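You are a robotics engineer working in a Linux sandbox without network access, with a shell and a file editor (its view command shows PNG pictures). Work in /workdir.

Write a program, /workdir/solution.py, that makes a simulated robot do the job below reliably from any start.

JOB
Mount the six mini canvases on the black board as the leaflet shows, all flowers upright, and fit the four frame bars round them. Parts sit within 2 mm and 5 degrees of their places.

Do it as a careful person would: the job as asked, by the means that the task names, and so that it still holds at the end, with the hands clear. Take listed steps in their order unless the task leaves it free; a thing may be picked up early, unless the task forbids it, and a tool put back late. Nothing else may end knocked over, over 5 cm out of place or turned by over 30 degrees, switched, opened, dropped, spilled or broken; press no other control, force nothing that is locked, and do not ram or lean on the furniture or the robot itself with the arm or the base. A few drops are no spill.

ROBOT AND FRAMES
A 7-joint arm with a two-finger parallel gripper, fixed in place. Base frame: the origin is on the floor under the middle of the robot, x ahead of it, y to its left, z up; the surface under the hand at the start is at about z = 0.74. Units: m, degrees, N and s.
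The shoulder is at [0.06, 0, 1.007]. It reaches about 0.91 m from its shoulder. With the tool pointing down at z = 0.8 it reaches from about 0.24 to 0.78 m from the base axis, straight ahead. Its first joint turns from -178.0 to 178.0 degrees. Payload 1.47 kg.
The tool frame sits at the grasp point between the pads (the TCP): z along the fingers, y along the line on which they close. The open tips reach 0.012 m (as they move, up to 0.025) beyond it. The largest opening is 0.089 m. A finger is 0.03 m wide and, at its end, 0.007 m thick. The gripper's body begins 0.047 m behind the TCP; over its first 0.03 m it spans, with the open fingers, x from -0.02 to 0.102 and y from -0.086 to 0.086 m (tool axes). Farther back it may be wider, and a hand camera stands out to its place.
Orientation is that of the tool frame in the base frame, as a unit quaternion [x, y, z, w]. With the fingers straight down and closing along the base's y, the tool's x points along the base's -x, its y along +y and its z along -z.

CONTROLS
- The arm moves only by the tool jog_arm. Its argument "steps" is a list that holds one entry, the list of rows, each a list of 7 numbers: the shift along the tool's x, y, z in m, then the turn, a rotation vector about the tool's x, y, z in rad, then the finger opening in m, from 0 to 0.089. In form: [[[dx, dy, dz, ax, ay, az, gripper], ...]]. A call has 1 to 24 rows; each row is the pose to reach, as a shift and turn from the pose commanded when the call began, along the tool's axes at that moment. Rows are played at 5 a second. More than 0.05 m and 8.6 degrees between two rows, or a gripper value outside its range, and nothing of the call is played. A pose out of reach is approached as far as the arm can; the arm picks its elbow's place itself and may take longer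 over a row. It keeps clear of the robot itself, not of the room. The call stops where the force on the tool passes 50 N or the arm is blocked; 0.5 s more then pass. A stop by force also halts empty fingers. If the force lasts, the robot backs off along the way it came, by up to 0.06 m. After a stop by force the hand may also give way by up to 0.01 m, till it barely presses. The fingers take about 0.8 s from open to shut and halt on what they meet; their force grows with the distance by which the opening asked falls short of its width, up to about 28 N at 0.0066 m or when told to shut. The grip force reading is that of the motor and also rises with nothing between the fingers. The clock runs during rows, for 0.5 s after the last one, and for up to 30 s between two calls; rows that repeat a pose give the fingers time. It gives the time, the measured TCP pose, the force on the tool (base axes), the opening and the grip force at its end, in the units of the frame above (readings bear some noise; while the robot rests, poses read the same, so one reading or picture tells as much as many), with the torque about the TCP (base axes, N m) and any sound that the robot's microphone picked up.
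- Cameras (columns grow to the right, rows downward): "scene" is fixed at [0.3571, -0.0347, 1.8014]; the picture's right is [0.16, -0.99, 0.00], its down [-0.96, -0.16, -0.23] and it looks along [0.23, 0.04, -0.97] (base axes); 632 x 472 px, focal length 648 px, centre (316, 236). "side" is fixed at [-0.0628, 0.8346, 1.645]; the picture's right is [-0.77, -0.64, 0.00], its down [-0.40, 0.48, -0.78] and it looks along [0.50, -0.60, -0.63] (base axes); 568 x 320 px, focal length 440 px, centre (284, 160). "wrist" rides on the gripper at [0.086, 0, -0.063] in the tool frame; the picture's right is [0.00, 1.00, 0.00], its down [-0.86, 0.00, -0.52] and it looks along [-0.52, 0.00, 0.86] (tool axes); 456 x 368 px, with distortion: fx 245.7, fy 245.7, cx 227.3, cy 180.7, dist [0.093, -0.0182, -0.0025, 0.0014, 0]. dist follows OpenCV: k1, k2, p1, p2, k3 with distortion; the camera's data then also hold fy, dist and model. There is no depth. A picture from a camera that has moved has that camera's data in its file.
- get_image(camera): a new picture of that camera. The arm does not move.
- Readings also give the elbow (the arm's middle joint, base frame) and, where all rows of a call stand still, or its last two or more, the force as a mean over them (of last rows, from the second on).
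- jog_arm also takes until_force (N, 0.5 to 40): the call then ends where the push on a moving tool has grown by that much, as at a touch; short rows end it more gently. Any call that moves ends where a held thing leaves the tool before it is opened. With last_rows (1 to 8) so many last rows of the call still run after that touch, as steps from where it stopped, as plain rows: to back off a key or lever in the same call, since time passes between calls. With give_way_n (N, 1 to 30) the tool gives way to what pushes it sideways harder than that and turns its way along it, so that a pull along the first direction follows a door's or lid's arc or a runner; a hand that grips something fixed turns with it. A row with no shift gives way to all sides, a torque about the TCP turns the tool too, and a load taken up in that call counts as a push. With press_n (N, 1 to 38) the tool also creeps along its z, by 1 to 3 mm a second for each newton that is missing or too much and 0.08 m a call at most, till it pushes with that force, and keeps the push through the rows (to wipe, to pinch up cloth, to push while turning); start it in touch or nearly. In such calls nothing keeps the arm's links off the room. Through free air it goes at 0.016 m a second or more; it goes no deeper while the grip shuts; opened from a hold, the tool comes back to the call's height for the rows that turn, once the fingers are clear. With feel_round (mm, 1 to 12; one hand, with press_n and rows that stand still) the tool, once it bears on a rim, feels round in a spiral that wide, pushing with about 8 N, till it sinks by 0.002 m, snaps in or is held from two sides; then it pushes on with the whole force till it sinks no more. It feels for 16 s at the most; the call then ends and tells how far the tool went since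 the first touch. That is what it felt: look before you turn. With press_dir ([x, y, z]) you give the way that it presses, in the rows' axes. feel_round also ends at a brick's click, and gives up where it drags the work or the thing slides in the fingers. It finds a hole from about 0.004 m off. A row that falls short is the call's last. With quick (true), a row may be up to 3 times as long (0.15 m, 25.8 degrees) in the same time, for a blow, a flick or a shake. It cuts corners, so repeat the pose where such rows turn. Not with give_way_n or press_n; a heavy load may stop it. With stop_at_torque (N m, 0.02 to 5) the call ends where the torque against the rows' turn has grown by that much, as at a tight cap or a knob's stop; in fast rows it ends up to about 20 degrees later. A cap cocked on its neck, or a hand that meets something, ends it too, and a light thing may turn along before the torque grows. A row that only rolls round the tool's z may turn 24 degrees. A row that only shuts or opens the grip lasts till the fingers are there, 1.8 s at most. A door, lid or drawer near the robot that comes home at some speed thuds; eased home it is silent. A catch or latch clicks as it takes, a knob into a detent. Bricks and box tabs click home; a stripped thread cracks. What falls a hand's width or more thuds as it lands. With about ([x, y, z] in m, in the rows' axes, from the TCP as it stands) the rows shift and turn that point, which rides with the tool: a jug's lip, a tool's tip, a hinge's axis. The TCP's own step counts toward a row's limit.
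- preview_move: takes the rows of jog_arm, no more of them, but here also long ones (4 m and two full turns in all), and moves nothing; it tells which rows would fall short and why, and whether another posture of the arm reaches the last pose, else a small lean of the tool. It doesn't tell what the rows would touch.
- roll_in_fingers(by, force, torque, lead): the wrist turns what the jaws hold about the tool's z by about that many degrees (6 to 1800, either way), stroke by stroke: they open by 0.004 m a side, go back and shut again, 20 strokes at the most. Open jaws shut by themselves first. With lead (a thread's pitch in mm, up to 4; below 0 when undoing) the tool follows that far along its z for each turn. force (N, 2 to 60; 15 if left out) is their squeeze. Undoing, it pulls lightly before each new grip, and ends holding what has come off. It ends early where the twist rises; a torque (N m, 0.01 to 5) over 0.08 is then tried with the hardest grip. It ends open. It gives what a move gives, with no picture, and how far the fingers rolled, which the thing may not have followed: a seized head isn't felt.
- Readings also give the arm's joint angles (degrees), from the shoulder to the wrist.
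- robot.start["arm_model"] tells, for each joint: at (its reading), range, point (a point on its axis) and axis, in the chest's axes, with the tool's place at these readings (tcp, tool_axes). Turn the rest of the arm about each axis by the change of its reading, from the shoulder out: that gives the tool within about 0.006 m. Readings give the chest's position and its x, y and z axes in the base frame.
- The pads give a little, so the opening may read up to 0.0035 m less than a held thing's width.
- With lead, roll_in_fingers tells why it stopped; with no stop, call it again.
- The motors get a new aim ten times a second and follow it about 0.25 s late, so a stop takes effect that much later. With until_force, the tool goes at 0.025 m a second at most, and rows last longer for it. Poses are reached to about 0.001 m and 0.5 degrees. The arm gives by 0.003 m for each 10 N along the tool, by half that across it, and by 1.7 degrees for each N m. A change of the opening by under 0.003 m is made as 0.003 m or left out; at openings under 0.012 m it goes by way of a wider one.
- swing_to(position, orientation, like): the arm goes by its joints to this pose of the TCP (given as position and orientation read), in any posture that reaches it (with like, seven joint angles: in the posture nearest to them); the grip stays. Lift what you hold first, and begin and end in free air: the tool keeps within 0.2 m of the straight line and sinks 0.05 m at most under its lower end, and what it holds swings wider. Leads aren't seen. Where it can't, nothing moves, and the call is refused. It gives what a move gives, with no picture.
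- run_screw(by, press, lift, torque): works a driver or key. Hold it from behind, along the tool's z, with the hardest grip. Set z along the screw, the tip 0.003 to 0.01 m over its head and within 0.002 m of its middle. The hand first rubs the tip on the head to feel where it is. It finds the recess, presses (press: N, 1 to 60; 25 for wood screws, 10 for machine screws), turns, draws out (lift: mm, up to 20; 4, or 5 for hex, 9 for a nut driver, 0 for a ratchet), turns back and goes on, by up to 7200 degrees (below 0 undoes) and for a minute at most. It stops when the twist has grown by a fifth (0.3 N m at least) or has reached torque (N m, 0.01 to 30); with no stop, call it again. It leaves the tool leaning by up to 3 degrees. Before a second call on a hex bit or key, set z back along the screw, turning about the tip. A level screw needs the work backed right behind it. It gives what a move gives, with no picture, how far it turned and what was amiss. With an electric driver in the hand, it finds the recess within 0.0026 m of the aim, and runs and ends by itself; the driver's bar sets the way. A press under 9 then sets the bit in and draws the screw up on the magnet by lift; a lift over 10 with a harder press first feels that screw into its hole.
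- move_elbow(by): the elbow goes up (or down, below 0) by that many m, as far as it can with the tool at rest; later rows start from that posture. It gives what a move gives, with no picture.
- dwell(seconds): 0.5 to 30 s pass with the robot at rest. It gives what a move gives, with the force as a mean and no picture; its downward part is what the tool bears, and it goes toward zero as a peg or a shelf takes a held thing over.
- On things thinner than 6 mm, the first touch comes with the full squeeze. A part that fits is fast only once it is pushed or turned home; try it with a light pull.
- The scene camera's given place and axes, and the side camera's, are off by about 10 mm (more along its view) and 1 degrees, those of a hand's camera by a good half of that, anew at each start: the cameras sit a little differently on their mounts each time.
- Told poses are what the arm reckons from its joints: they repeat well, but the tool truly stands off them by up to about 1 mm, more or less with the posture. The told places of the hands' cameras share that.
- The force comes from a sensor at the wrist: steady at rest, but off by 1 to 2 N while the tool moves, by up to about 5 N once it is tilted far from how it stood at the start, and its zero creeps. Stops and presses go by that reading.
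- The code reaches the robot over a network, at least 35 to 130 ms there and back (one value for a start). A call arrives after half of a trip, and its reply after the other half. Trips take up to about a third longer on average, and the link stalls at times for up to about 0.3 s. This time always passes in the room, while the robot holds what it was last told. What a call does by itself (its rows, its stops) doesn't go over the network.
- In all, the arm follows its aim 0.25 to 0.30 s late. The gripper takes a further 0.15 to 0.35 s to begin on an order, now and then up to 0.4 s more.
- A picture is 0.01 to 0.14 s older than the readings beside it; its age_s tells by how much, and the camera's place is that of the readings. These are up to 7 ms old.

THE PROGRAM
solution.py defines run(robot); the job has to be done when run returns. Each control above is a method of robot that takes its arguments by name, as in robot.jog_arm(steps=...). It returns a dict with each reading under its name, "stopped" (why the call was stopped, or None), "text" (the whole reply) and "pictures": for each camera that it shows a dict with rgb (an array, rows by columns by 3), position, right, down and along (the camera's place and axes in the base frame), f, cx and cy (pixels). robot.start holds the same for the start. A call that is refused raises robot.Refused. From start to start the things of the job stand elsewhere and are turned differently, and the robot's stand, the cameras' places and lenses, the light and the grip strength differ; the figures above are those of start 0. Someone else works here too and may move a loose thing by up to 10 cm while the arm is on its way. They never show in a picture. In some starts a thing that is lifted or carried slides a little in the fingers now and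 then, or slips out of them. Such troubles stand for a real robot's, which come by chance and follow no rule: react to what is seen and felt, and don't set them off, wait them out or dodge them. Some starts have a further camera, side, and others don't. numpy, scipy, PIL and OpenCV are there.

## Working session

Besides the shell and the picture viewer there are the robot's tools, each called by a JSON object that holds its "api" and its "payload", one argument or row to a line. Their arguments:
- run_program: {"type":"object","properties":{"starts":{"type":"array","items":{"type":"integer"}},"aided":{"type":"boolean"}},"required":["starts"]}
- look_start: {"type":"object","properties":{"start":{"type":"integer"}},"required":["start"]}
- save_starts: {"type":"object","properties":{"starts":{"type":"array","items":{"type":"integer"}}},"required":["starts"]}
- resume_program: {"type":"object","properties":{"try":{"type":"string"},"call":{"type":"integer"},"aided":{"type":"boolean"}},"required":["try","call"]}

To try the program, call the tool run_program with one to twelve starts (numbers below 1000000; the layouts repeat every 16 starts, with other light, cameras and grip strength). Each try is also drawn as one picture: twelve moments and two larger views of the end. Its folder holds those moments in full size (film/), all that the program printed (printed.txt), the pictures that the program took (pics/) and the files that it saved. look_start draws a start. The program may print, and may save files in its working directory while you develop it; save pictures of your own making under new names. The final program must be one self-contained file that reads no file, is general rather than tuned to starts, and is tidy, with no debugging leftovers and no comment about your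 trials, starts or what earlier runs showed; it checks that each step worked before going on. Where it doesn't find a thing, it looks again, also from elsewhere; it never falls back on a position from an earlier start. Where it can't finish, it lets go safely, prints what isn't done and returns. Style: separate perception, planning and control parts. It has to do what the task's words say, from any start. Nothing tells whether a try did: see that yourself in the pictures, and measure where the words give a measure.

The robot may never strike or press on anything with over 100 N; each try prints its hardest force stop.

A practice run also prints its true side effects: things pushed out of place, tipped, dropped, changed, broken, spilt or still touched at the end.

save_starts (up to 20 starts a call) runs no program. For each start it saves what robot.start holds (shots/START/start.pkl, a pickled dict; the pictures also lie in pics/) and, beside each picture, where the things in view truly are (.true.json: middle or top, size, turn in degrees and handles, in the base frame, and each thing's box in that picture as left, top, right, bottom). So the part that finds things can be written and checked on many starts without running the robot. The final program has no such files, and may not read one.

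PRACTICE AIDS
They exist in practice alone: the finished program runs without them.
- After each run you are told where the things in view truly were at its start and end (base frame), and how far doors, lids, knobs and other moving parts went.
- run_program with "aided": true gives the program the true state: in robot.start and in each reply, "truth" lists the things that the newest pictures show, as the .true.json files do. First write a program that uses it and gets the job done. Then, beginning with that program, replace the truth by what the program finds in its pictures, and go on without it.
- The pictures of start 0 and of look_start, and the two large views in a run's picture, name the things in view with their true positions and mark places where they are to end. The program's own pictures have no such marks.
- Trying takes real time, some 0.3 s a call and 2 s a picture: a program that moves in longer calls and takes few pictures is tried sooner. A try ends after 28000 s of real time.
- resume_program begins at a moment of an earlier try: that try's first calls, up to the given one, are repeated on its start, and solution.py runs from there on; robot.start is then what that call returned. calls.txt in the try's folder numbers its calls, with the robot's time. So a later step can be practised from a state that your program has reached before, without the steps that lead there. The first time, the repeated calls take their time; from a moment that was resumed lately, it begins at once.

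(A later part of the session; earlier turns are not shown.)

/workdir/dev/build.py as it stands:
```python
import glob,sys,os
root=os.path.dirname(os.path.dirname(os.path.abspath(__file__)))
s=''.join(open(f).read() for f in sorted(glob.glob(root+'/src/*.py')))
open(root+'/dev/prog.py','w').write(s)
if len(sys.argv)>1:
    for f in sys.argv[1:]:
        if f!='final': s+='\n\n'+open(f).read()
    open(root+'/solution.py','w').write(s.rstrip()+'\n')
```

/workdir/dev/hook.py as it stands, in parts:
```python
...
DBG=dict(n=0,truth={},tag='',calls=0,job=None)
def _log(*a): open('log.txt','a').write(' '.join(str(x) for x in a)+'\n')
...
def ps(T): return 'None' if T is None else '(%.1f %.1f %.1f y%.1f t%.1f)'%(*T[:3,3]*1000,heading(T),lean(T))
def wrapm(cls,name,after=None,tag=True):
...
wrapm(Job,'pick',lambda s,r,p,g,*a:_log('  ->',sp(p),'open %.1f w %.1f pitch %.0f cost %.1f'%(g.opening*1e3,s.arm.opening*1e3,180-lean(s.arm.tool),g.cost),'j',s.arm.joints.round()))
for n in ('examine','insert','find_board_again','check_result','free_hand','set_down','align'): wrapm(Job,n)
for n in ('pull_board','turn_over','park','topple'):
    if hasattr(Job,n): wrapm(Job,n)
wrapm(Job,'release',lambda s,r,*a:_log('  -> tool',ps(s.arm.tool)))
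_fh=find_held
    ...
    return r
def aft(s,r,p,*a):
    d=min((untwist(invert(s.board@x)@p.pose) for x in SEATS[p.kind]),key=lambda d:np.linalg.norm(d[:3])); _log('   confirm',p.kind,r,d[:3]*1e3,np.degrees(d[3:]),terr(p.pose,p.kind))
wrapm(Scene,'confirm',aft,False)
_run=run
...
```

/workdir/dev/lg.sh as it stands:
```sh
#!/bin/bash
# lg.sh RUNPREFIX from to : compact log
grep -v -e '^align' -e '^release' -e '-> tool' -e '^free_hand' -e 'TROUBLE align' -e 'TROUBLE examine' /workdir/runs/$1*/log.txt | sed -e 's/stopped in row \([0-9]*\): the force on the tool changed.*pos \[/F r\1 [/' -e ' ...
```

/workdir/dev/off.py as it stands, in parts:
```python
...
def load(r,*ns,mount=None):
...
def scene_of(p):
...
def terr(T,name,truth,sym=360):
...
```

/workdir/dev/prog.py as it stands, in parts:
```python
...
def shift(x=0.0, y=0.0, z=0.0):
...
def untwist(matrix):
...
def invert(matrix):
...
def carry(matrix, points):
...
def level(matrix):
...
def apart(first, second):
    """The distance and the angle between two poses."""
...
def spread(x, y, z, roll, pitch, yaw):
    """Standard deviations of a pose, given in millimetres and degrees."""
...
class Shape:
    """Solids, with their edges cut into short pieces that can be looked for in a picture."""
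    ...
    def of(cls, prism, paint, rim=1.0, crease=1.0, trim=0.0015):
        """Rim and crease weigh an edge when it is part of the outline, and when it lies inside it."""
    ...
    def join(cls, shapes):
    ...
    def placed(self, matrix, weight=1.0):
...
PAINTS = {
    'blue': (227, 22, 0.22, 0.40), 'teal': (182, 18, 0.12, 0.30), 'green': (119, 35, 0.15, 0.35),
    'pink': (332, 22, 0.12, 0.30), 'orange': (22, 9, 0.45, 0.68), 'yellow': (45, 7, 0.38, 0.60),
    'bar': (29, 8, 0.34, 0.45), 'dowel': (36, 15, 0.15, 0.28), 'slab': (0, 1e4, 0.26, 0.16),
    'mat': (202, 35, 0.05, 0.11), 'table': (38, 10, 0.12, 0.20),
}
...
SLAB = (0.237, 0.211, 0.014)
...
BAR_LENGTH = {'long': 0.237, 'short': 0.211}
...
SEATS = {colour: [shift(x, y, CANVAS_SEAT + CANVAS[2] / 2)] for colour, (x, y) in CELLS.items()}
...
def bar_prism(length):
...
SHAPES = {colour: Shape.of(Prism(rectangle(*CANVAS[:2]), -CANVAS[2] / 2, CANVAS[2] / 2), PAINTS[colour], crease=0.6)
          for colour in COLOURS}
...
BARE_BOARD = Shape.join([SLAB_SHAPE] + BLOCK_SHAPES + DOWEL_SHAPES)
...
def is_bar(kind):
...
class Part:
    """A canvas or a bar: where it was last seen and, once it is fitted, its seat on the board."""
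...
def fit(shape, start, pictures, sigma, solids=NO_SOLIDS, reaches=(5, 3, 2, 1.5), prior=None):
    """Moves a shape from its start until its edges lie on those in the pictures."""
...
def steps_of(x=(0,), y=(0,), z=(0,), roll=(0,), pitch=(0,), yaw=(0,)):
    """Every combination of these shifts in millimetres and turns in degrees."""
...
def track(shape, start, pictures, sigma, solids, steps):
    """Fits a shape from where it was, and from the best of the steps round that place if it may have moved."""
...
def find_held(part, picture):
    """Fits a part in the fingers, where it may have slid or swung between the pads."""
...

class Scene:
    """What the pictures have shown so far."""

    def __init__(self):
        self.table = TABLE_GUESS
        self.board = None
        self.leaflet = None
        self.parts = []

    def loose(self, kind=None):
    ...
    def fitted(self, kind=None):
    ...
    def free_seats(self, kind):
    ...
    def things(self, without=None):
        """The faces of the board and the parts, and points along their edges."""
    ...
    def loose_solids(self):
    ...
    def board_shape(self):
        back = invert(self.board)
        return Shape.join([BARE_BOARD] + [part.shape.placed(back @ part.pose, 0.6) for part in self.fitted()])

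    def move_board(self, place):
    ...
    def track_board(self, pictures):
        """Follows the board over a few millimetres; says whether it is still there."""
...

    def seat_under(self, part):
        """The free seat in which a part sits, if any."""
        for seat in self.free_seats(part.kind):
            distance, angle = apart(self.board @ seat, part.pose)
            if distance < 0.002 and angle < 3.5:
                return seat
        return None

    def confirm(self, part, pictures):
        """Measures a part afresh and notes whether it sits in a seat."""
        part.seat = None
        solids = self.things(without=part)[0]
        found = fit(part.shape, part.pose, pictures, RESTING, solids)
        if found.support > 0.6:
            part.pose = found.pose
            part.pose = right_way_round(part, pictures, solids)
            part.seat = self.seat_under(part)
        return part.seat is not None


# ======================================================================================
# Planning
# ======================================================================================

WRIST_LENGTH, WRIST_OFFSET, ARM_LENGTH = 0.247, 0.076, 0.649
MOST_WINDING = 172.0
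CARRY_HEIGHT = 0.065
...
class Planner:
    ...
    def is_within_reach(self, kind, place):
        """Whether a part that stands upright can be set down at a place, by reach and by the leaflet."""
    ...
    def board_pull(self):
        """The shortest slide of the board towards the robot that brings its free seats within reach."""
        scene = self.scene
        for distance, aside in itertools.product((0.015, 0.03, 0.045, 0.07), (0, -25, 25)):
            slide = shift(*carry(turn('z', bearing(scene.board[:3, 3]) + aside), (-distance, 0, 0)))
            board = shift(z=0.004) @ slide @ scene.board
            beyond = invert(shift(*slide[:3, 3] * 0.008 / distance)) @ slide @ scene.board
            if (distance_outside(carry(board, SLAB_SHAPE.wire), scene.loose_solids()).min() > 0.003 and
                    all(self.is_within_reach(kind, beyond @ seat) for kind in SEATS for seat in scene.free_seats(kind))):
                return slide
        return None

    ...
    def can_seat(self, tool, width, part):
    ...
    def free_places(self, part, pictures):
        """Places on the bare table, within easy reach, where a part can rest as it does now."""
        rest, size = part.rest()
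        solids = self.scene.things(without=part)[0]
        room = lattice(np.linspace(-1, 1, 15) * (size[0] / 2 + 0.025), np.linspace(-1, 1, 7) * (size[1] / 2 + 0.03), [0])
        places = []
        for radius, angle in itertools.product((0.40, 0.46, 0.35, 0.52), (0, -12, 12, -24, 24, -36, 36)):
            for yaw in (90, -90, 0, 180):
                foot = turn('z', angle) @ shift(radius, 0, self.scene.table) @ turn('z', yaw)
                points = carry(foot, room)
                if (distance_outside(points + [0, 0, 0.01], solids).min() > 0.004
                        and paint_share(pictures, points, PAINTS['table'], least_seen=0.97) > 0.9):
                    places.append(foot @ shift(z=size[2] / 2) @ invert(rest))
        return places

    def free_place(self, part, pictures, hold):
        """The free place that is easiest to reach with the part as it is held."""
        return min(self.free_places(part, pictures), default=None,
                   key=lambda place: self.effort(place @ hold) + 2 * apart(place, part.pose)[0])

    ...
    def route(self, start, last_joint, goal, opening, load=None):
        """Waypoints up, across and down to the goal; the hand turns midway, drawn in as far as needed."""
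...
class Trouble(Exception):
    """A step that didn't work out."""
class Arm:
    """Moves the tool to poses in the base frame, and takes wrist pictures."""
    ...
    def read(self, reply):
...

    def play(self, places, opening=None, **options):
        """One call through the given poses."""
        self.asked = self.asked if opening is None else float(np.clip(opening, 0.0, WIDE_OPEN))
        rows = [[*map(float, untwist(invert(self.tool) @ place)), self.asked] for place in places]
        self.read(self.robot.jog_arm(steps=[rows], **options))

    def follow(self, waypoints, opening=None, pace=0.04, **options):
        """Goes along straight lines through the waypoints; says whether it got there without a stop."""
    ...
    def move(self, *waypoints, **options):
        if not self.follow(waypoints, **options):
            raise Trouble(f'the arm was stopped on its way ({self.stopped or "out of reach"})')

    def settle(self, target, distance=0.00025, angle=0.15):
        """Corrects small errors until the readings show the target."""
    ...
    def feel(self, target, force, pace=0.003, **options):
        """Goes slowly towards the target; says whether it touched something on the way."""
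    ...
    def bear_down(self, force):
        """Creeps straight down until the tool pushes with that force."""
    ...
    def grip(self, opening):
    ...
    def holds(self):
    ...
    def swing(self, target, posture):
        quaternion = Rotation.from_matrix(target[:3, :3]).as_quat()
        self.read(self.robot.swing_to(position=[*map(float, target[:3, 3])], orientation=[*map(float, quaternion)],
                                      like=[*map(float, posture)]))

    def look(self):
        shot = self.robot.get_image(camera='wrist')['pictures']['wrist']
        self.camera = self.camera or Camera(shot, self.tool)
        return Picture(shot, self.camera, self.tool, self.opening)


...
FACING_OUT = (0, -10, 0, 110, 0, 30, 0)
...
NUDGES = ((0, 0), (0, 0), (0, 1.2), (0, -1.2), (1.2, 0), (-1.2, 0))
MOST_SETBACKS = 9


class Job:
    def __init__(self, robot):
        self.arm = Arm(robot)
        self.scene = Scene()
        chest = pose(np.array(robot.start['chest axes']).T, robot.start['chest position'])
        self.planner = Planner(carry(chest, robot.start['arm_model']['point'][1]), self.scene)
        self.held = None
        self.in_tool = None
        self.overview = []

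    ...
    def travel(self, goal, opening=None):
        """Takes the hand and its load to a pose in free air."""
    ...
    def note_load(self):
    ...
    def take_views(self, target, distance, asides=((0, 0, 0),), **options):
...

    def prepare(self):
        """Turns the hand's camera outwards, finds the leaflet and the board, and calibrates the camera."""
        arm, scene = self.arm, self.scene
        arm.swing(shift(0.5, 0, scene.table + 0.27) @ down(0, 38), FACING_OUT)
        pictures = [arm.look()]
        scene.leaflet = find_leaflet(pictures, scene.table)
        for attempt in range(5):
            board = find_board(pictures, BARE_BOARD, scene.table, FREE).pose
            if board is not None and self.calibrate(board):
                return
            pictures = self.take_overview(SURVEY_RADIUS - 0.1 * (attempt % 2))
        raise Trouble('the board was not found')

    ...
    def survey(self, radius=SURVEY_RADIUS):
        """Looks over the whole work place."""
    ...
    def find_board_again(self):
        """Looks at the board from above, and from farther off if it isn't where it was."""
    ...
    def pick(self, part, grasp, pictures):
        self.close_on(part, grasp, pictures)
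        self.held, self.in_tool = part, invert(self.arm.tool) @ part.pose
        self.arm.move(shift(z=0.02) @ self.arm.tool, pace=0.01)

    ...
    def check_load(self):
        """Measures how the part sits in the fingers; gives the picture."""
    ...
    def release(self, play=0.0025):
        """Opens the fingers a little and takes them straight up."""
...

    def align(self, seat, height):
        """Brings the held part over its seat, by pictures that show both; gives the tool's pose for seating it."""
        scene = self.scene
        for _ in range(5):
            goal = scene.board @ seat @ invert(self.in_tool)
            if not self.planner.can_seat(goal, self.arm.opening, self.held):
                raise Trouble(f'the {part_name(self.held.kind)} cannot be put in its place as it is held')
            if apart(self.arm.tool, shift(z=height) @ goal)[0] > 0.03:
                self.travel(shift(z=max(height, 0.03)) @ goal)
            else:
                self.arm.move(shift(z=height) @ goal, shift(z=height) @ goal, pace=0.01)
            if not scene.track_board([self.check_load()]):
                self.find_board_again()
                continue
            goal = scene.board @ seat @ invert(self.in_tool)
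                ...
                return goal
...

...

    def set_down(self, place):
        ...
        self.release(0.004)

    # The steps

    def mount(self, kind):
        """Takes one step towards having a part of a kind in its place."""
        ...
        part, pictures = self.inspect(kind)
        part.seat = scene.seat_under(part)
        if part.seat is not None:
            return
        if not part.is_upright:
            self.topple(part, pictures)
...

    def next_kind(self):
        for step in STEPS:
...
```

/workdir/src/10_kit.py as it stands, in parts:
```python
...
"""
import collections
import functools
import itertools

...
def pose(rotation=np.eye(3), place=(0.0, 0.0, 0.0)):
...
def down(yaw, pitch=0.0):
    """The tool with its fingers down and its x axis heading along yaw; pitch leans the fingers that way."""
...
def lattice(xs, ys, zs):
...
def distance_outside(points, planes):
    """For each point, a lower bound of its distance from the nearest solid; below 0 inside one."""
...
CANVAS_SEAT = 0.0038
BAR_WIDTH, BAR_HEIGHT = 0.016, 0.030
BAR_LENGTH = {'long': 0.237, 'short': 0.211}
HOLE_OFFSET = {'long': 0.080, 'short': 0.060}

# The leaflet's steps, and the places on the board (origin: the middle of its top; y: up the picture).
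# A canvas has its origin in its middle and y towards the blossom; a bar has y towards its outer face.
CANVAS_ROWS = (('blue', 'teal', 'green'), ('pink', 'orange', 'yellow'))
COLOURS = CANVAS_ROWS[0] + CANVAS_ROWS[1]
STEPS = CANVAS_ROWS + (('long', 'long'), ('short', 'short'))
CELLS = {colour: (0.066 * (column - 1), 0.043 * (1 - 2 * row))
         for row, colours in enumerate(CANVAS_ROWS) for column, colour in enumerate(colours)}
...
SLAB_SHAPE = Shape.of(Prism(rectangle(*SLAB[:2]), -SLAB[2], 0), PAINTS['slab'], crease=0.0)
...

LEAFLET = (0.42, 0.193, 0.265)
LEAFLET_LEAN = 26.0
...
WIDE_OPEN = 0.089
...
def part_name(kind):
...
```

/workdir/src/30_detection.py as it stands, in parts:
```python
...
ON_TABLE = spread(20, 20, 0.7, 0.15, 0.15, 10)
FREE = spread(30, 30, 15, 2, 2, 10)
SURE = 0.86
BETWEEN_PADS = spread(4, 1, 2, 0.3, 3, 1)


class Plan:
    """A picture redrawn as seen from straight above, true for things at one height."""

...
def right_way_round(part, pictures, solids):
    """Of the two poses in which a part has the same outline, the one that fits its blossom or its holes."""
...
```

View /workdir/start0/pics/000_scene.png

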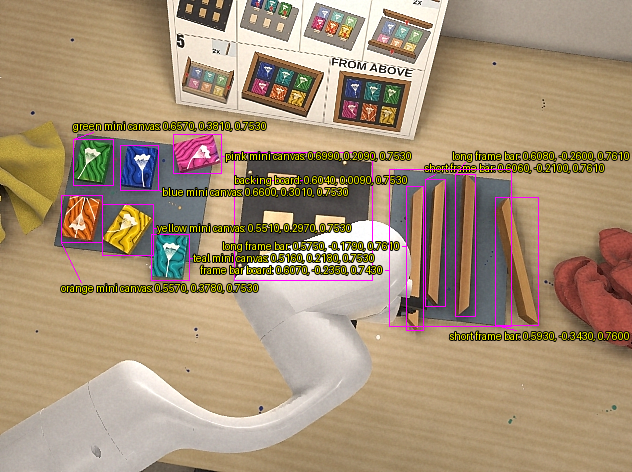

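```bash
cd /workdir; python3 - <<'E'
import re
p='src/35_scene.py'; s=open(p).read()
old=s[s.index("    def seat_under(self, part):"):]
new='''    def confirm(self, part, pictures):
        """Measures a part that lies near a seat, and notes whether it sits right down in that seat."""
        part.seat = None
        for seat in self.free_seats(part.kind):
            place = self.board @ seat
            if apart(place, part.pose)[0] < 0.015:
                solids = self.things(without=part)[0]
                found = fit(part.shape, place, pictures, ON_DOWELS if is_bar(part.kind) else ON_BLOCK, solids)
                seen = Part(part.kind, found.pose)
                seen.pose = right_way_round(seen, pictures, solids)
                if found.support > 0.55 and is_home(seen, place):
                    offset = invert(place) @ seen.pose
                    part.seat = seat
                    part.pose = place if is_bar(part.kind) else place @ shift(z=-offset[2, 3]) @ level(offset)
        return part.seat is not None


'''
s=s.replace(old,new)
s=s.replace('''class Scene:
''','''def is_home(part, place):
    """Whether a measured part is as near to its place as pictures can tell; one that is hung up stands higher."""
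    offset = invert(place) @ part.pose
    rise = (carry(offset, part.shape.wire * 0.75) - part.shape.wire * 0.75)[:, 2].max()
    return rise < 0.0033 and np.linalg.norm(offset[:2, 3]) < 0.003 and apart(place, part.pose)[1] < 5


class Scene:
''')
s=s.replace('''        back = invert(self.board)
        return Shape.join([BARE_BOARD] + [part.shape.placed(back @ part.pose, 0.6) for part in self.fitted()])
''','''        """The board with what is fitted to it, less the parts' lower edges, which lie in shadow."""
        shapes = [part.shape.placed(invert(self.board) @ part.pose, 0.6) for part in self.fitted()]
        for shape in shapes:
            shape.weights[shape.points[:, :, 2].max(1) < 0.006] = 0.0
        return Shape.join([BARE_BOARD] + shapes)
''')
open(p,'w').write(s)
p='src/30_detection.py'; s=open(p).read()
s=s.replace('''SURE = 0.86
BETWEEN_PADS = spread(4, 1, 2, 0.3, 3, 1)
''','''BETWEEN_PADS = spread(4, 1, 2, 0.3, 3, 1)
ON_BLOCK = spread(2, 2, 3, 3, 3, 2)
ON_DOWELS = spread(0.7, 1, 3, 0.3, 2, 1)
SURE = 0.86
''')
open(p,'w').write(s)
E
cd dev; python3 build.py; cat > t5.py <<'E'
from off import *
import prog
for R in ('012_start1','012_start9','012_start10'):
    R=R+'/' if False else R
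    fs=sorted(glob.glob(f'/workdir/runs/{R}/p*_insert.pkl'))+sorted(glob.glob(f'/workdir/runs/{R}/p*_check_result.pkl'))
    print(R)
    for f in fs:
        n=int(f.split('/')[-1][1:4])
        import off; off.rundir=lambda r:f'/workdir/runs/{r}'
        p=load(R,n)[0]; sc=scene_of(p)
        for q in sc.fitted():
            q.pose=sc.board@q.seat
        cands=[q for q in sc.loose() if min([apart(sc.board@s,q.pose)[0] for s in sc.free_seats(q.kind)],default=1)<.02]
        if 'insert' in f:
            for q in cands: q.pose=min([sc.board@s for s in sc.free_seats(q.kind)],key=lambda T:apart(T,q.pose)[0])
        f0=prog.track(sc.board_shape(),shift(z=sc.table+SLAB[2]-sc.board[2,3])@level(sc.board),[p],ON_TABLE,sc.loose_solids(),steps_of(range(-10,11,2),range(-10,11,2),yaw=range(-4,5)))
        ok=sc.track_board([p]); out=[]
        for q in cands if 'insert' in f else [x for x in sc.fitted() if is_bar(x.kind)]:
            seat=min(SEATS[q.kind],key=lambda s:apart(sc.board@s,q.pose)[0]); place=sc.board@seat
            fd=fit(q.shape,place,[p],ON_DOWELS if is_bar(q.kind) else ON_BLOCK,sc.things(without=q)[0]); d=untwist(invert(place)@fd.pose)
            out.append(f'{q.kind} s{fd.support:.2f} {(d[:3]*1e3).round(1)} {np.degrees(d[3:]).round(1)} {sc.confirm(q,[p])}')
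        if 'insert' in f: print(n,'b%.2f'%f0.support,*out)
E
python3 t5.py
```

```text
012_start1
21 b0.95 blue s1.00 [-0.3  0.3  1.5] [ 0.3  0.4 -0.2] True
27 b0.89 teal s0.97 [ 0.1 -0.3  1.6] [ 0.  -0.  -0.3] True
37 b0.95 green s0.99 [0.4 0.4 1.1] [ 0.2  0.1 -0.1] True
45 b0.94 pink s1.00 [0.  0.  1.2] [-0.3 -0.2  0.4] True
51 b0.88 orange s1.00 [ 0.1 -0.2  1.8] [-0.1 -0.1 -0. ] True
57 b0.89 yellow s1.00 [0.4 0.2 1. ] [ 0.2  0.3 -0.1] True
63 b0.83 long s1.00 [ 0.3  0.3 -2. ] [-0.  -0.8 -0. ] True
69 b0.88 long s1.00 [-0.2  0.  -1.8] [0.  0.4 0.2] True
75 b0.92 short s1.00 [ 0.   0.3 -1.7] [-0.  -0.6 -0. ] True
81 b0.97 short s1.00 [ 0.  -0.2 -1.2] [ 0.  -0.7 -0.2] True
105 b0.96 short s0.00 [0. 0. 0.] [0. 0. 0.] False short s1.00 [ 0.  -0.1 -1.6] [ 0.  -0.6 -0.1] True
130 b0.95 short s1.00 [-0.   0.3 -1.4] [-0.   1.   0.2] True
151 b0.94 short s1.00 [-0.   0.1 -2. ] [-0.   0.2 -0.1] True
188 b0.95 short s1.00 [ 0.   0.  -0.7] [-0. -0.  0.] True long s1.00 [-0.4 -0.5 -2.3] [0.  0.6 0. ] True
195 b0.95 short s1.00 [-0.  -0.  -0.7] [-0. -0. -0.] True long s1.00 [-0.  -0.3 -2.4] [ 0.   0.7 -0.1] True
202 b0.97 short s1.00 [-0.   0.  -0.7] [-0.   0.1  0.1] True long s1.00 [-0.1 -0.2 -2.5] [0.  0.7 0. ] True
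012_start9
20 b0.95 blue s1.00 [0.6 0.2 0.8] [-0.  -0.6  0.2] True
26 b0.93 teal s0.97 [ 0.3 -0.4  1.5] [ 0.1 -0.  -0.6] True
32 b0.96 green s1.00 [0.5 0.1 0.8] [ 0.1 -0.5 -0.1] True
38 b0.92 pink s1.00 [ 0.3 -0.3  1.7] [ 0.1 -0.1 -0.2] True
56 b0.87 orange s1.00 [ 0.4 -0.5  1.9] [-0.  -0.3  0. ] True
67 b0.94 yellow s1.00 [0.1 0.3 1.1] [-0.1 -0.3 -0.1] True
88 b0.94 long s1.00 [ 0.1 -0.2 -1.6] [ 0.  -0.2  0.2] True
104 b0.90 long s1.00 [-0.5  0.1 -1.7] [0.  0.4 0.1] True
113 b0.90 short s0.99 [ 0.  -0.5 -1.8] [ 0.  -1.1  0.1] True
177 b0.92 short s1.00 [-0.   0.3 -1.3] [-0.  -0.3 -0. ] True
212 b0.99 long s0.99 [ 0.  -0.1 -2.2] [ 0.  -0.3  0. ] True
227 b0.95 long s1.00 [-0.   0.3 -1.3] [-0.  -0.4  0.1] True
233 b0.90 long s1.00 [ 0.  -0.1 -1.3] [ 0.  -0.7 -0.3] True
243 b0.91 long s1.00 [ 0.  -0.2 -1.2] [ 0.  -0.6 -0.2] True
259 b0.95 long s1.00 [ 0.  -0.4 -1.6] [ 0.  -0.8 -0.2] True
281 b0.95 long s1.00 [ 0.5  0.1 -1.6] [ 0.  -0.3  0. ] True
287 b0.95 short s0.99 [-0.   0.1 -2. ] [-0.  -0.8  0.1] True
012_start10
20 b0.95 blue s1.00 [-0.3 -0.1  1.3] [ 0.3 -0.2 -0. ] True
28 b0.92 teal s1.00 [0.2 0.2 1.4] [ 0.   0.3 -0.3] True
34 b0.95 green s0.99 [ 0.2 -0.2  0.9] [ 0.   0.3 -0.3] True
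40 b0.93 pink s1.00 [-0.1  0.1  1.2] [-0.1  0.  -0.5] True
46 b0.90 orange s1.00 [ 0.4 -0.4  1.9] [ 0.2  0.4 -0.1] True
54 b0.93 yellow s1.00 [-0.  -0.2  1.2] [ 0.  -0.1  0.1] True
64 b0.91 long s1.00 [ 0.3 -0.4 -2. ] [ 0.  -0.5 -0.1] True
73 b0.92 long s1.00 [-0.4 -0.6 -1.7] [0.  0.4 0. ] True
97 b0.95 short s1.00 [ 0.3  0.3 -1.8] [-0.  -0.1 -0.4] True
108 b0.95 short s1.00 [-0.  -0.1 -1. ] [0.  0.9 0.1] True
134 b0.96 short s1.00 [ 0.2  0.3 -1.5] [-0.   0.2  0.3] True
```

```bash
cd /workdir/dev; python3 - <<'E'
import json,glob
t=json.load(open(glob.glob('../shots/0/pics/*scene*.true.json')[0]))
for x in t: print(x['name'],x.get('size'))
E
cat > t6.py <<'E'
from off import *
import prog,off,sys
off.rundir=lambda r:f'/workdir/runs/{r}'
data=[]
for R in ('012_start1','012_start9','012_start10'):
    for f in sorted(glob.glob(f'/workdir/runs/{R}/p*_align.pkl'))[:40]:
        n=int(f.split('/')[-1][1:4]); p=load(R,n)[0]; sc=scene_of(p)
        if sc.held is not None: data.append((p,sc.held.kind,sc.held.pose))
def ev(label):
    out={}
    for p,k,T in data:
        q=Part(k,T); f=find_held(q,p); e=terr(f.pose,k,p.truth)
        if f.support>.85 and e is not None and abs(e[:3]).max()<5: out.setdefault(k if is_bar(k) else 'canvas',[]).append(e)
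    print(label,*[f'{k} n{len(v)} {np.mean(v,0).round(1)} sd {np.std(v,0).round(1)}' for k,v in out.items()],sep='\n   ')
ev('now')
for dl,w in ((-.001,.016),(-.002,.016),(0,.0157),(-.001,.0157)):
    prog.BAR_WIDTH=w
    for k,L in BAR_LENGTH.items(): prog.SHAPES[k]=Shape.of(prog.bar_prism(L+dl),PAINTS['bar'])
    ev((dl,w))
E
python3 t6.py
```

```text
now
   canvas n46 [-0.2 -0.1  0.4  0.1  0. ] sd [0.4 0.8 0.4 0.5 0.4]
   long n21 [-0.4  0.1 -1.8  0.1 -0.3] sd [0.5 0.5 1.2 0.3 0.7]
   short n37 [ 0.   0.2 -0.9 -0.1 -0.2] sd [0.3 0.7 0.8 0.4 0.6]
(-0.001, 0.016)
   canvas n46 [-0.2 -0.1  0.4  0.1  0. ] sd [0.4 0.8 0.4 0.5 0.4]
   long n21 [ 0.1  0.2 -1.7  0.1 -0.3] sd [0.5 0.5 1.3 0.3 0.7]
   short n36 [ 0.1  0.2 -0.8 -0.1 -0.1] sd [0.3 0.4 0.8 0.3 0.8]
(-0.002, 0.016)
   canvas n46 [-0.2 -0.1  0.4  0.1  0. ] sd [0.4 0.8 0.4 0.5 0.4]
   long n21 [ 0.5  0.2 -1.8  0.1 -0.3] sd [0.5 0.6 1.3 0.3 0.6]
   short n38 [ 0.1  0.2 -0.6 -0.1 -0.1] sd [0.3 0.7 1.2 0.4 1. ]
(0, 0.0157)
   canvas n46 [-0.2 -0.1  0.4  0.1  0. ] sd [0.4 0.8 0.4 0.5 0.4]
   long n22 [-0.3  0.1 -1.   0.1 -0.4] sd [0.4 0.5 1.3 0.3 0.9]
   short n39 [ 0.1  0.3 -0.1 -0.1 -0.1] sd [0.3 0.6 1.3 0.3 0.7]
(-0.001, 0.0157)
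   canvas n46 [-0.2 -0.1  0.4  0.1  0. ] sd [0.4 0.8 0.4 0.5 0.4]
   long n22 [ 0.1  0.1 -1.   0.1 -0.4] sd [0.4 0.6 1.2 0.3 0.8]
   short n38 [ 0.1  0.3 -0.1 -0.1 -0.1] sd [0.3 0.4 0.9 0.3 0.5]Traceback (most recent call last):
  File "<stdin>", line 3, in <module>
TypeError: string indices must be integers, not 'str'
```

```bash
cd /workdir; python3 - <<'E'
def sub(p,*pairs):
    s=open(p).read()
    for a,b in pairs:
        assert s.count(a)==1,(p,a,s.count(a))
        s=s.replace(a,b)
    open(p,'w').write(s)
def between(p,a,b):
    s=open(p).read(); i=s.index(a); return s[i:s.index(b,i)] if b else s[i:]
sub('src/10_kit.py',
 ("BAR_WIDTH, BAR_HEIGHT = 0.016, 0.030\nBAR_LENGTH = {'long': 0.237, 'short': 0.211}","BAR_WIDTH, BAR_HEIGHT = 0.0156, 0.030\nBAR_LENGTH = {'long': 0.236, 'short': 0.210}"),
 ("STEPS = CANVAS_ROWS + (('long', 'long'), ('short', 'short'))\n","KINDS = COLOURS + ('long', 'short')\n"),
 ("# The leaflet's steps, and the places","# The leaflet's order, and the places"),
 ("LEAFLET = (0.42, 0.193, 0.265)","LEAFLET = (0.50, 0.193, 0.265)"),
 ("import collections\n","import collections\nimport contextlib\n"))
sub('src/35_scene.py',("rise < 0.0033","rise < 0.0038"))
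sub('src/40_planning.py',
 ("""        room = lattice(np.linspace(-1, 1, 15) * (size[0] / 2 + 0.025), np.linspace(-1, 1, 7) * (size[1] / 2 + 0.03), [0])
""","""        room = lattice(np.linspace(-1, 1, 15), np.linspace(-1, 1, 7), [0]) * (size / 2 + (0.025, 0.03, 0))
"""),
 ("""                if (distance_outside(points + [0, 0, 0.01], solids).min() > 0.004
""","""                if (points[:, 0].min() > 0.26 and distance_outside(points + [0, 0, 0.01], solids).min() > 0.004
"""),
 ("""    def free_place(self, part, pictures, hold):
        \"\"\"The free place that is easiest to reach with the part as it is held.\"\"\"
        return min(self.free_places(part, pictures), default=None,
""","""    def free_place(self, part, pictures, hold, otherwise):
        \"\"\"The free place that is easiest to reach with the part as it is held.\"\"\"
        return min(self.free_places(part, pictures), default=otherwise,
"""),
 ("""            if (distance_outside(carry(board, SLAB_SHAPE.wire), scene.loose_solids()).min() > 0.003 and
                    all(self.is_within_reach(kind, beyond @ seat) for kind in SEATS for seat in scene.free_seats(kind))):
""","""            places = [(kind, beyond @ seat) for kind in KINDS for seat in scene.free_seats(kind)]
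            if (distance_outside(carry(board, SLAB_SHAPE.wire), scene.loose_solids()).min() > 0.003
                    and all(self.is_within_reach(*place) for place in places)):
"""))
sub('src/50_control.py',
 ("""    def play(self, places, opening=None, **options):""","""    def call(self, control, **arguments):
        try:
            return control(**arguments)
        except self.robot.Refused as refusal:
            raise Trouble(f'the robot refused a call ({refusal})') from refusal

    def play(self, places, opening=None, **options):"""),
 ("self.read(self.robot.jog_arm(steps=[rows], **options))","self.read(self.call(self.robot.jog_arm, steps=[rows], **options))"),
 ("""        self.read(self.robot.swing_to(position=[*map(float, target[:3, 3])], orientation=[*map(float, quaternion)],
                                      like=[*map(float, posture)]))""","""        self.read(self.call(self.robot.swing_to, position=[*map(float, target[:3, 3])],
                            orientation=[*map(float, quaternion)], like=[*map(float, posture)]))"""),
 ("self.robot.get_image(camera='wrist')","self.call(self.robot.get_image, camera='wrist')"),
 ("""            raise Trouble(f'the arm was stopped on its way ({self.stopped or "out of reach"})')""",
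  """            raise Trouble(f'the arm fell short ({(self.stopped or "out of reach").split(";")[0]})')"""))
J='src/60_job.py'
sub(J,
 ("MOST_SETBACKS = 9\n","MITRE_ROOM = 0.004\nMOST_ATTEMPTS = 12\n"),
 ("""        self.held = None
        self.in_tool = None
""","""        self.held = self.in_tool = self.taken_from = None
"""),
 ("""    def prepare(self):
""","""    def lookout(self):
        return shift(0.5, 0, self.scene.table + 0.27) @ down(0, 38)

    def keep_posture(self):
        \"\"\"Brings the elbow back over the line from the shoulder to the hand, if it has wandered.\"\"\"
        if np.abs(self.arm.joints[[0, 2, 4]]).max() > 100:
            self.arm.follow(self.planner.route(self.arm.tool, self.arm.joints[6], self.lookout(), WIDE_OPEN))
            self.arm.swing(self.lookout(), FACING_OUT)

    def prepare(self):
"""),
 ("arm.swing(shift(0.5, 0, scene.table + 0.27) @ down(0, 38), FACING_OUT)","arm.swing(self.lookout(), FACING_OUT)"),
 ("        self.held, self.in_tool = part, invert(self.arm.tool) @ part.pose\n","        self.held, self.in_tool, self.taken_from = part, invert(self.arm.tool) @ part.pose, part.pose\n"),
 (between(J,"    def align(self","    # The steps"),'''    def seating_pose(self, seat):
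        return self.scene.board @ seat @ invert(self.in_tool)

    def hovering_pose(self, seat, height):
        """The tool's pose with its load over a seat; a bar stands off outwards, clear of its neighbours' mitres."""
        return shift(z=height) @ self.seating_pose(seat @ shift(y=MITRE_ROOM * is_bar(self.held.kind)))

    def align(self, seat, height):
        """Brings the held part over its seat, by pictures that show both."""
        arm = self.arm
        for _ in range(5):
            if not self.planner.can_seat(self.seating_pose(seat), arm.opening, self.held):
                raise Trouble(f'the {part_name(self.held.kind)} cannot be put in its place as it is held')
            hover = self.hovering_pose(seat, height)
            if apart(arm.tool, hover)[0] > 0.035:
                self.travel(self.hovering_pose(seat, max(height, 0.04)))
            else:
                arm.move(hover, hover, pace=0.01)
            if not self.scene.track_board([self.check_load()]):
                self.find_board_again()
            elif np.all(np.array(apart(arm.tool, self.hovering_pose(seat, height))) < (0.003, 2.0)):
                return
        raise Trouble(f'the {part_name(self.held.kind)} did not come to rest over its place')

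    def insert(self, seat):
        """Lowers the held part onto its block or dowels; where it meets their top, it tries close by."""
        arm, part = self.arm, self.held
        self.align(seat, 0.04)
        for nudge in NUDGES:
            self.align(seat, 0.014)
            goal = shift(*self.scene.board[:3, :2] @ nudge / 1000) @ self.seating_pose(seat)
            arm.move(shift(z=0.013) @ goal, pace=0.002)
            arm.settle(shift(z=0.013) @ goal)
            arm.feel(shift(z=-0.002) @ goal, 5, pace=0.002)
            arm.bear_down(4)
            if arm.tool[2, 3] < goal[2, 3] + 0.003 and arm.holds():
                break
            arm.move(shift(z=goal[2, 3] + 0.014 - arm.tool[2, 3]) @ arm.tool, pace=0.005)
        else:
            raise Trouble(f'the {part_name(part.kind)} does not go home')
        self.release()
        arm.move(shift(z=0.035) @ arm.tool, shift(z=0.035) @ arm.tool, opening=WIDE_OPEN)
        pictures = [arm.look()]
        part.pose = self.scene.board @ seat
        if not (self.scene.track_board(pictures) and self.scene.confirm(part, pictures)):
            raise Trouble(f'the {part_name(part.kind)} does not seem to sit in its place')

    def set_down(self, place):
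        goal = place @ invert(self.in_tool)
        self.travel(shift(z=0.03) @ goal)
        self.let_down(0.05)

    def let_down(self, depth):
        """Lowers the load until it rests on something, and lets go."""
        if self.arm.feel(shift(z=-depth) @ self.arm.tool, 3):
            self.arm.bear_down(2)
        self.release(0.004)

    def free_hand(self):
        """Puts down whatever the hand holds and takes the hand up, clear of the work."""
        arm = self.arm
        arm.grip(arm.asked)
        self.note_load()
        with contextlib.suppress(Trouble):
            if self.held and arm.holds():
                arm.move(shift(z=0.02) @ arm.tool, pace=0.01)
                self.set_down(self.planner.free_place(self.held, self.overview, invert(self.in_tool), self.taken_from))
        with contextlib.suppress(Trouble):
            if self.held and arm.holds():
                self.let_down(arm.tool[2, 3] - self.scene.table)
        if self.held:
            self.held.pose = shift(z=self.scene.table + 0.015 - self.held.pose[2, 3]) @ self.held.pose
            self.held = None
        if arm.holds():
            arm.grip(arm.opening + 0.005)
        arm.follow([shift(z=max(self.scene.table + 0.11 - arm.tool[2, 3], 0.0)) @ arm.tool], pace=0.02)

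'''),
 ("""        part.seat = scene.seat_under(part)
        if part.seat is not None:
            return
""","""        if scene.is_on_board(part) and scene.track_board(pictures) and scene.confirm(part, pictures):
            return
"""),
 (between(J,"    def next_kind(self)",None),'''    def check_board(self):
        """Measures every part on the board once more; says whether all of them sit in their places."""
        scene = self.scene
        self.find_board_again()
        pictures = self.take_views(scene.board[:3, 3], 0.26, [(0, 0.07, 0), (-0.07, 0, 0), (0, -0.07, 0)])
        return scene.track_board(pictures) and all([scene.confirm(part, pictures) for part in scene.fitted()])

    def complete(self, kinds):
        """Mounts these kinds of parts in their order, until a last look shows all of them in their places."""
        attempts = collections.Counter()
        while True:
            kind = next((kind for kind in kinds if self.scene.free_seats(kind)), None)
            stage = (kind, len(self.scene.fitted()))
            if attempts[stage] == MOST_ATTEMPTS:
                raise Trouble('the attempts are used up')
            self.planner.variety = 1.5 * attempts[stage]
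            attempts[stage] += 1
            try:
                self.keep_posture()
                if kind is not None:
                    self.mount(kind)
                elif self.check_board():
                    return
            except Trouble as trouble:
                print(f'Trying again: {trouble}.')
                self.free_hand()


def run(robot):
    job = Job(robot)
    try:
        job.prepare()
        job.survey()
        job.complete(COLOURS)
        job.complete(KINDS)
        print('Done: the six canvases and the four frame bars sit in their places.')
    except Trouble as trouble:
        missing = [part_name(kind) for kind in KINDS for _ in job.scene.free_seats(kind)]
        print(f'Stopped: {trouble}. Not done: {", ".join(missing) or "the last check"}.')
        with contextlib.suppress(Trouble):
            job.free_hand()
'''))
sub('src/35_scene.py',("    def confirm(self, part, pictures):","""    def is_on_board(self, part):
        return np.all(np.abs(carry(invert(self.board), part.pose[:3, 3])[:2]) < np.array(SLAB[:2]) / 2 + 0.01)

    def confirm(self, part, pictures):"""))
sub('dev/hook.py',("'check_result'","'check_board'"),
 ("wrapm(Job,'release',lambda s,r,*a:_log('  -> tool',ps(s.arm.tool)))","""_rel=Job.release
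def rel(s,*a):
    if DBG['tag']=='insert':
        s.note_load(); d=min((untwist(invert(s.scene.board@x)@s.held.pose) for x in SEATS[s.held.kind]),key=lambda d:np.linalg.norm(d[:3])); _log('   at release',d[:3]*1e3,'F',s.arm.force)
    _rel(s,*a)
Job.release=rel
_sw=Arm.swing
def sw(s,*a): _log('swing from',s.joints.round()); _sw(s,*a)
Arm.swing=sw"""),
 ("""def aft(s,r,p,*a):
    d=min((untwist(invert(s.board@x)@p.pose) for x in SEATS[p.kind]),key=lambda d:np.linalg.norm(d[:3])); _log('   confirm',p.kind,r,d[:3]*1e3,np.degrees(d[3:]),terr(p.pose,p.kind))
wrapm(Scene,'confirm',aft,False)""","""_ih=is_home
def is_home(p,place):
    r=_ih(p,place); d=untwist(invert(place)@p.pose); DBG['home']=(d[:3]*1e3).round(1),np.degrees(d[3:]).round(1),terr(p.pose,p.kind); return r
def aft(s,r,p,*a): _log('   confirm',p.kind,r,*DBG.pop('home',()))
wrapm(Scene,'confirm',aft,False)"""))
E
sed -i 's/^grep -v .* \/workdir/grep -v -e "^align" -e "^free_hand" -e "TROUBLE align" -e "TROUBLE examine" \/workdir/' dev/lg.sh; cd dev; python3 build.py hook.py; python3 -c "import prog"; python3 -m pyflakes prog.py 2>&1 | head; awk 'length>120{print FILENAME": "FNR}' ../src/*.py
```

```text
python3.13: No module named pyflakes
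```

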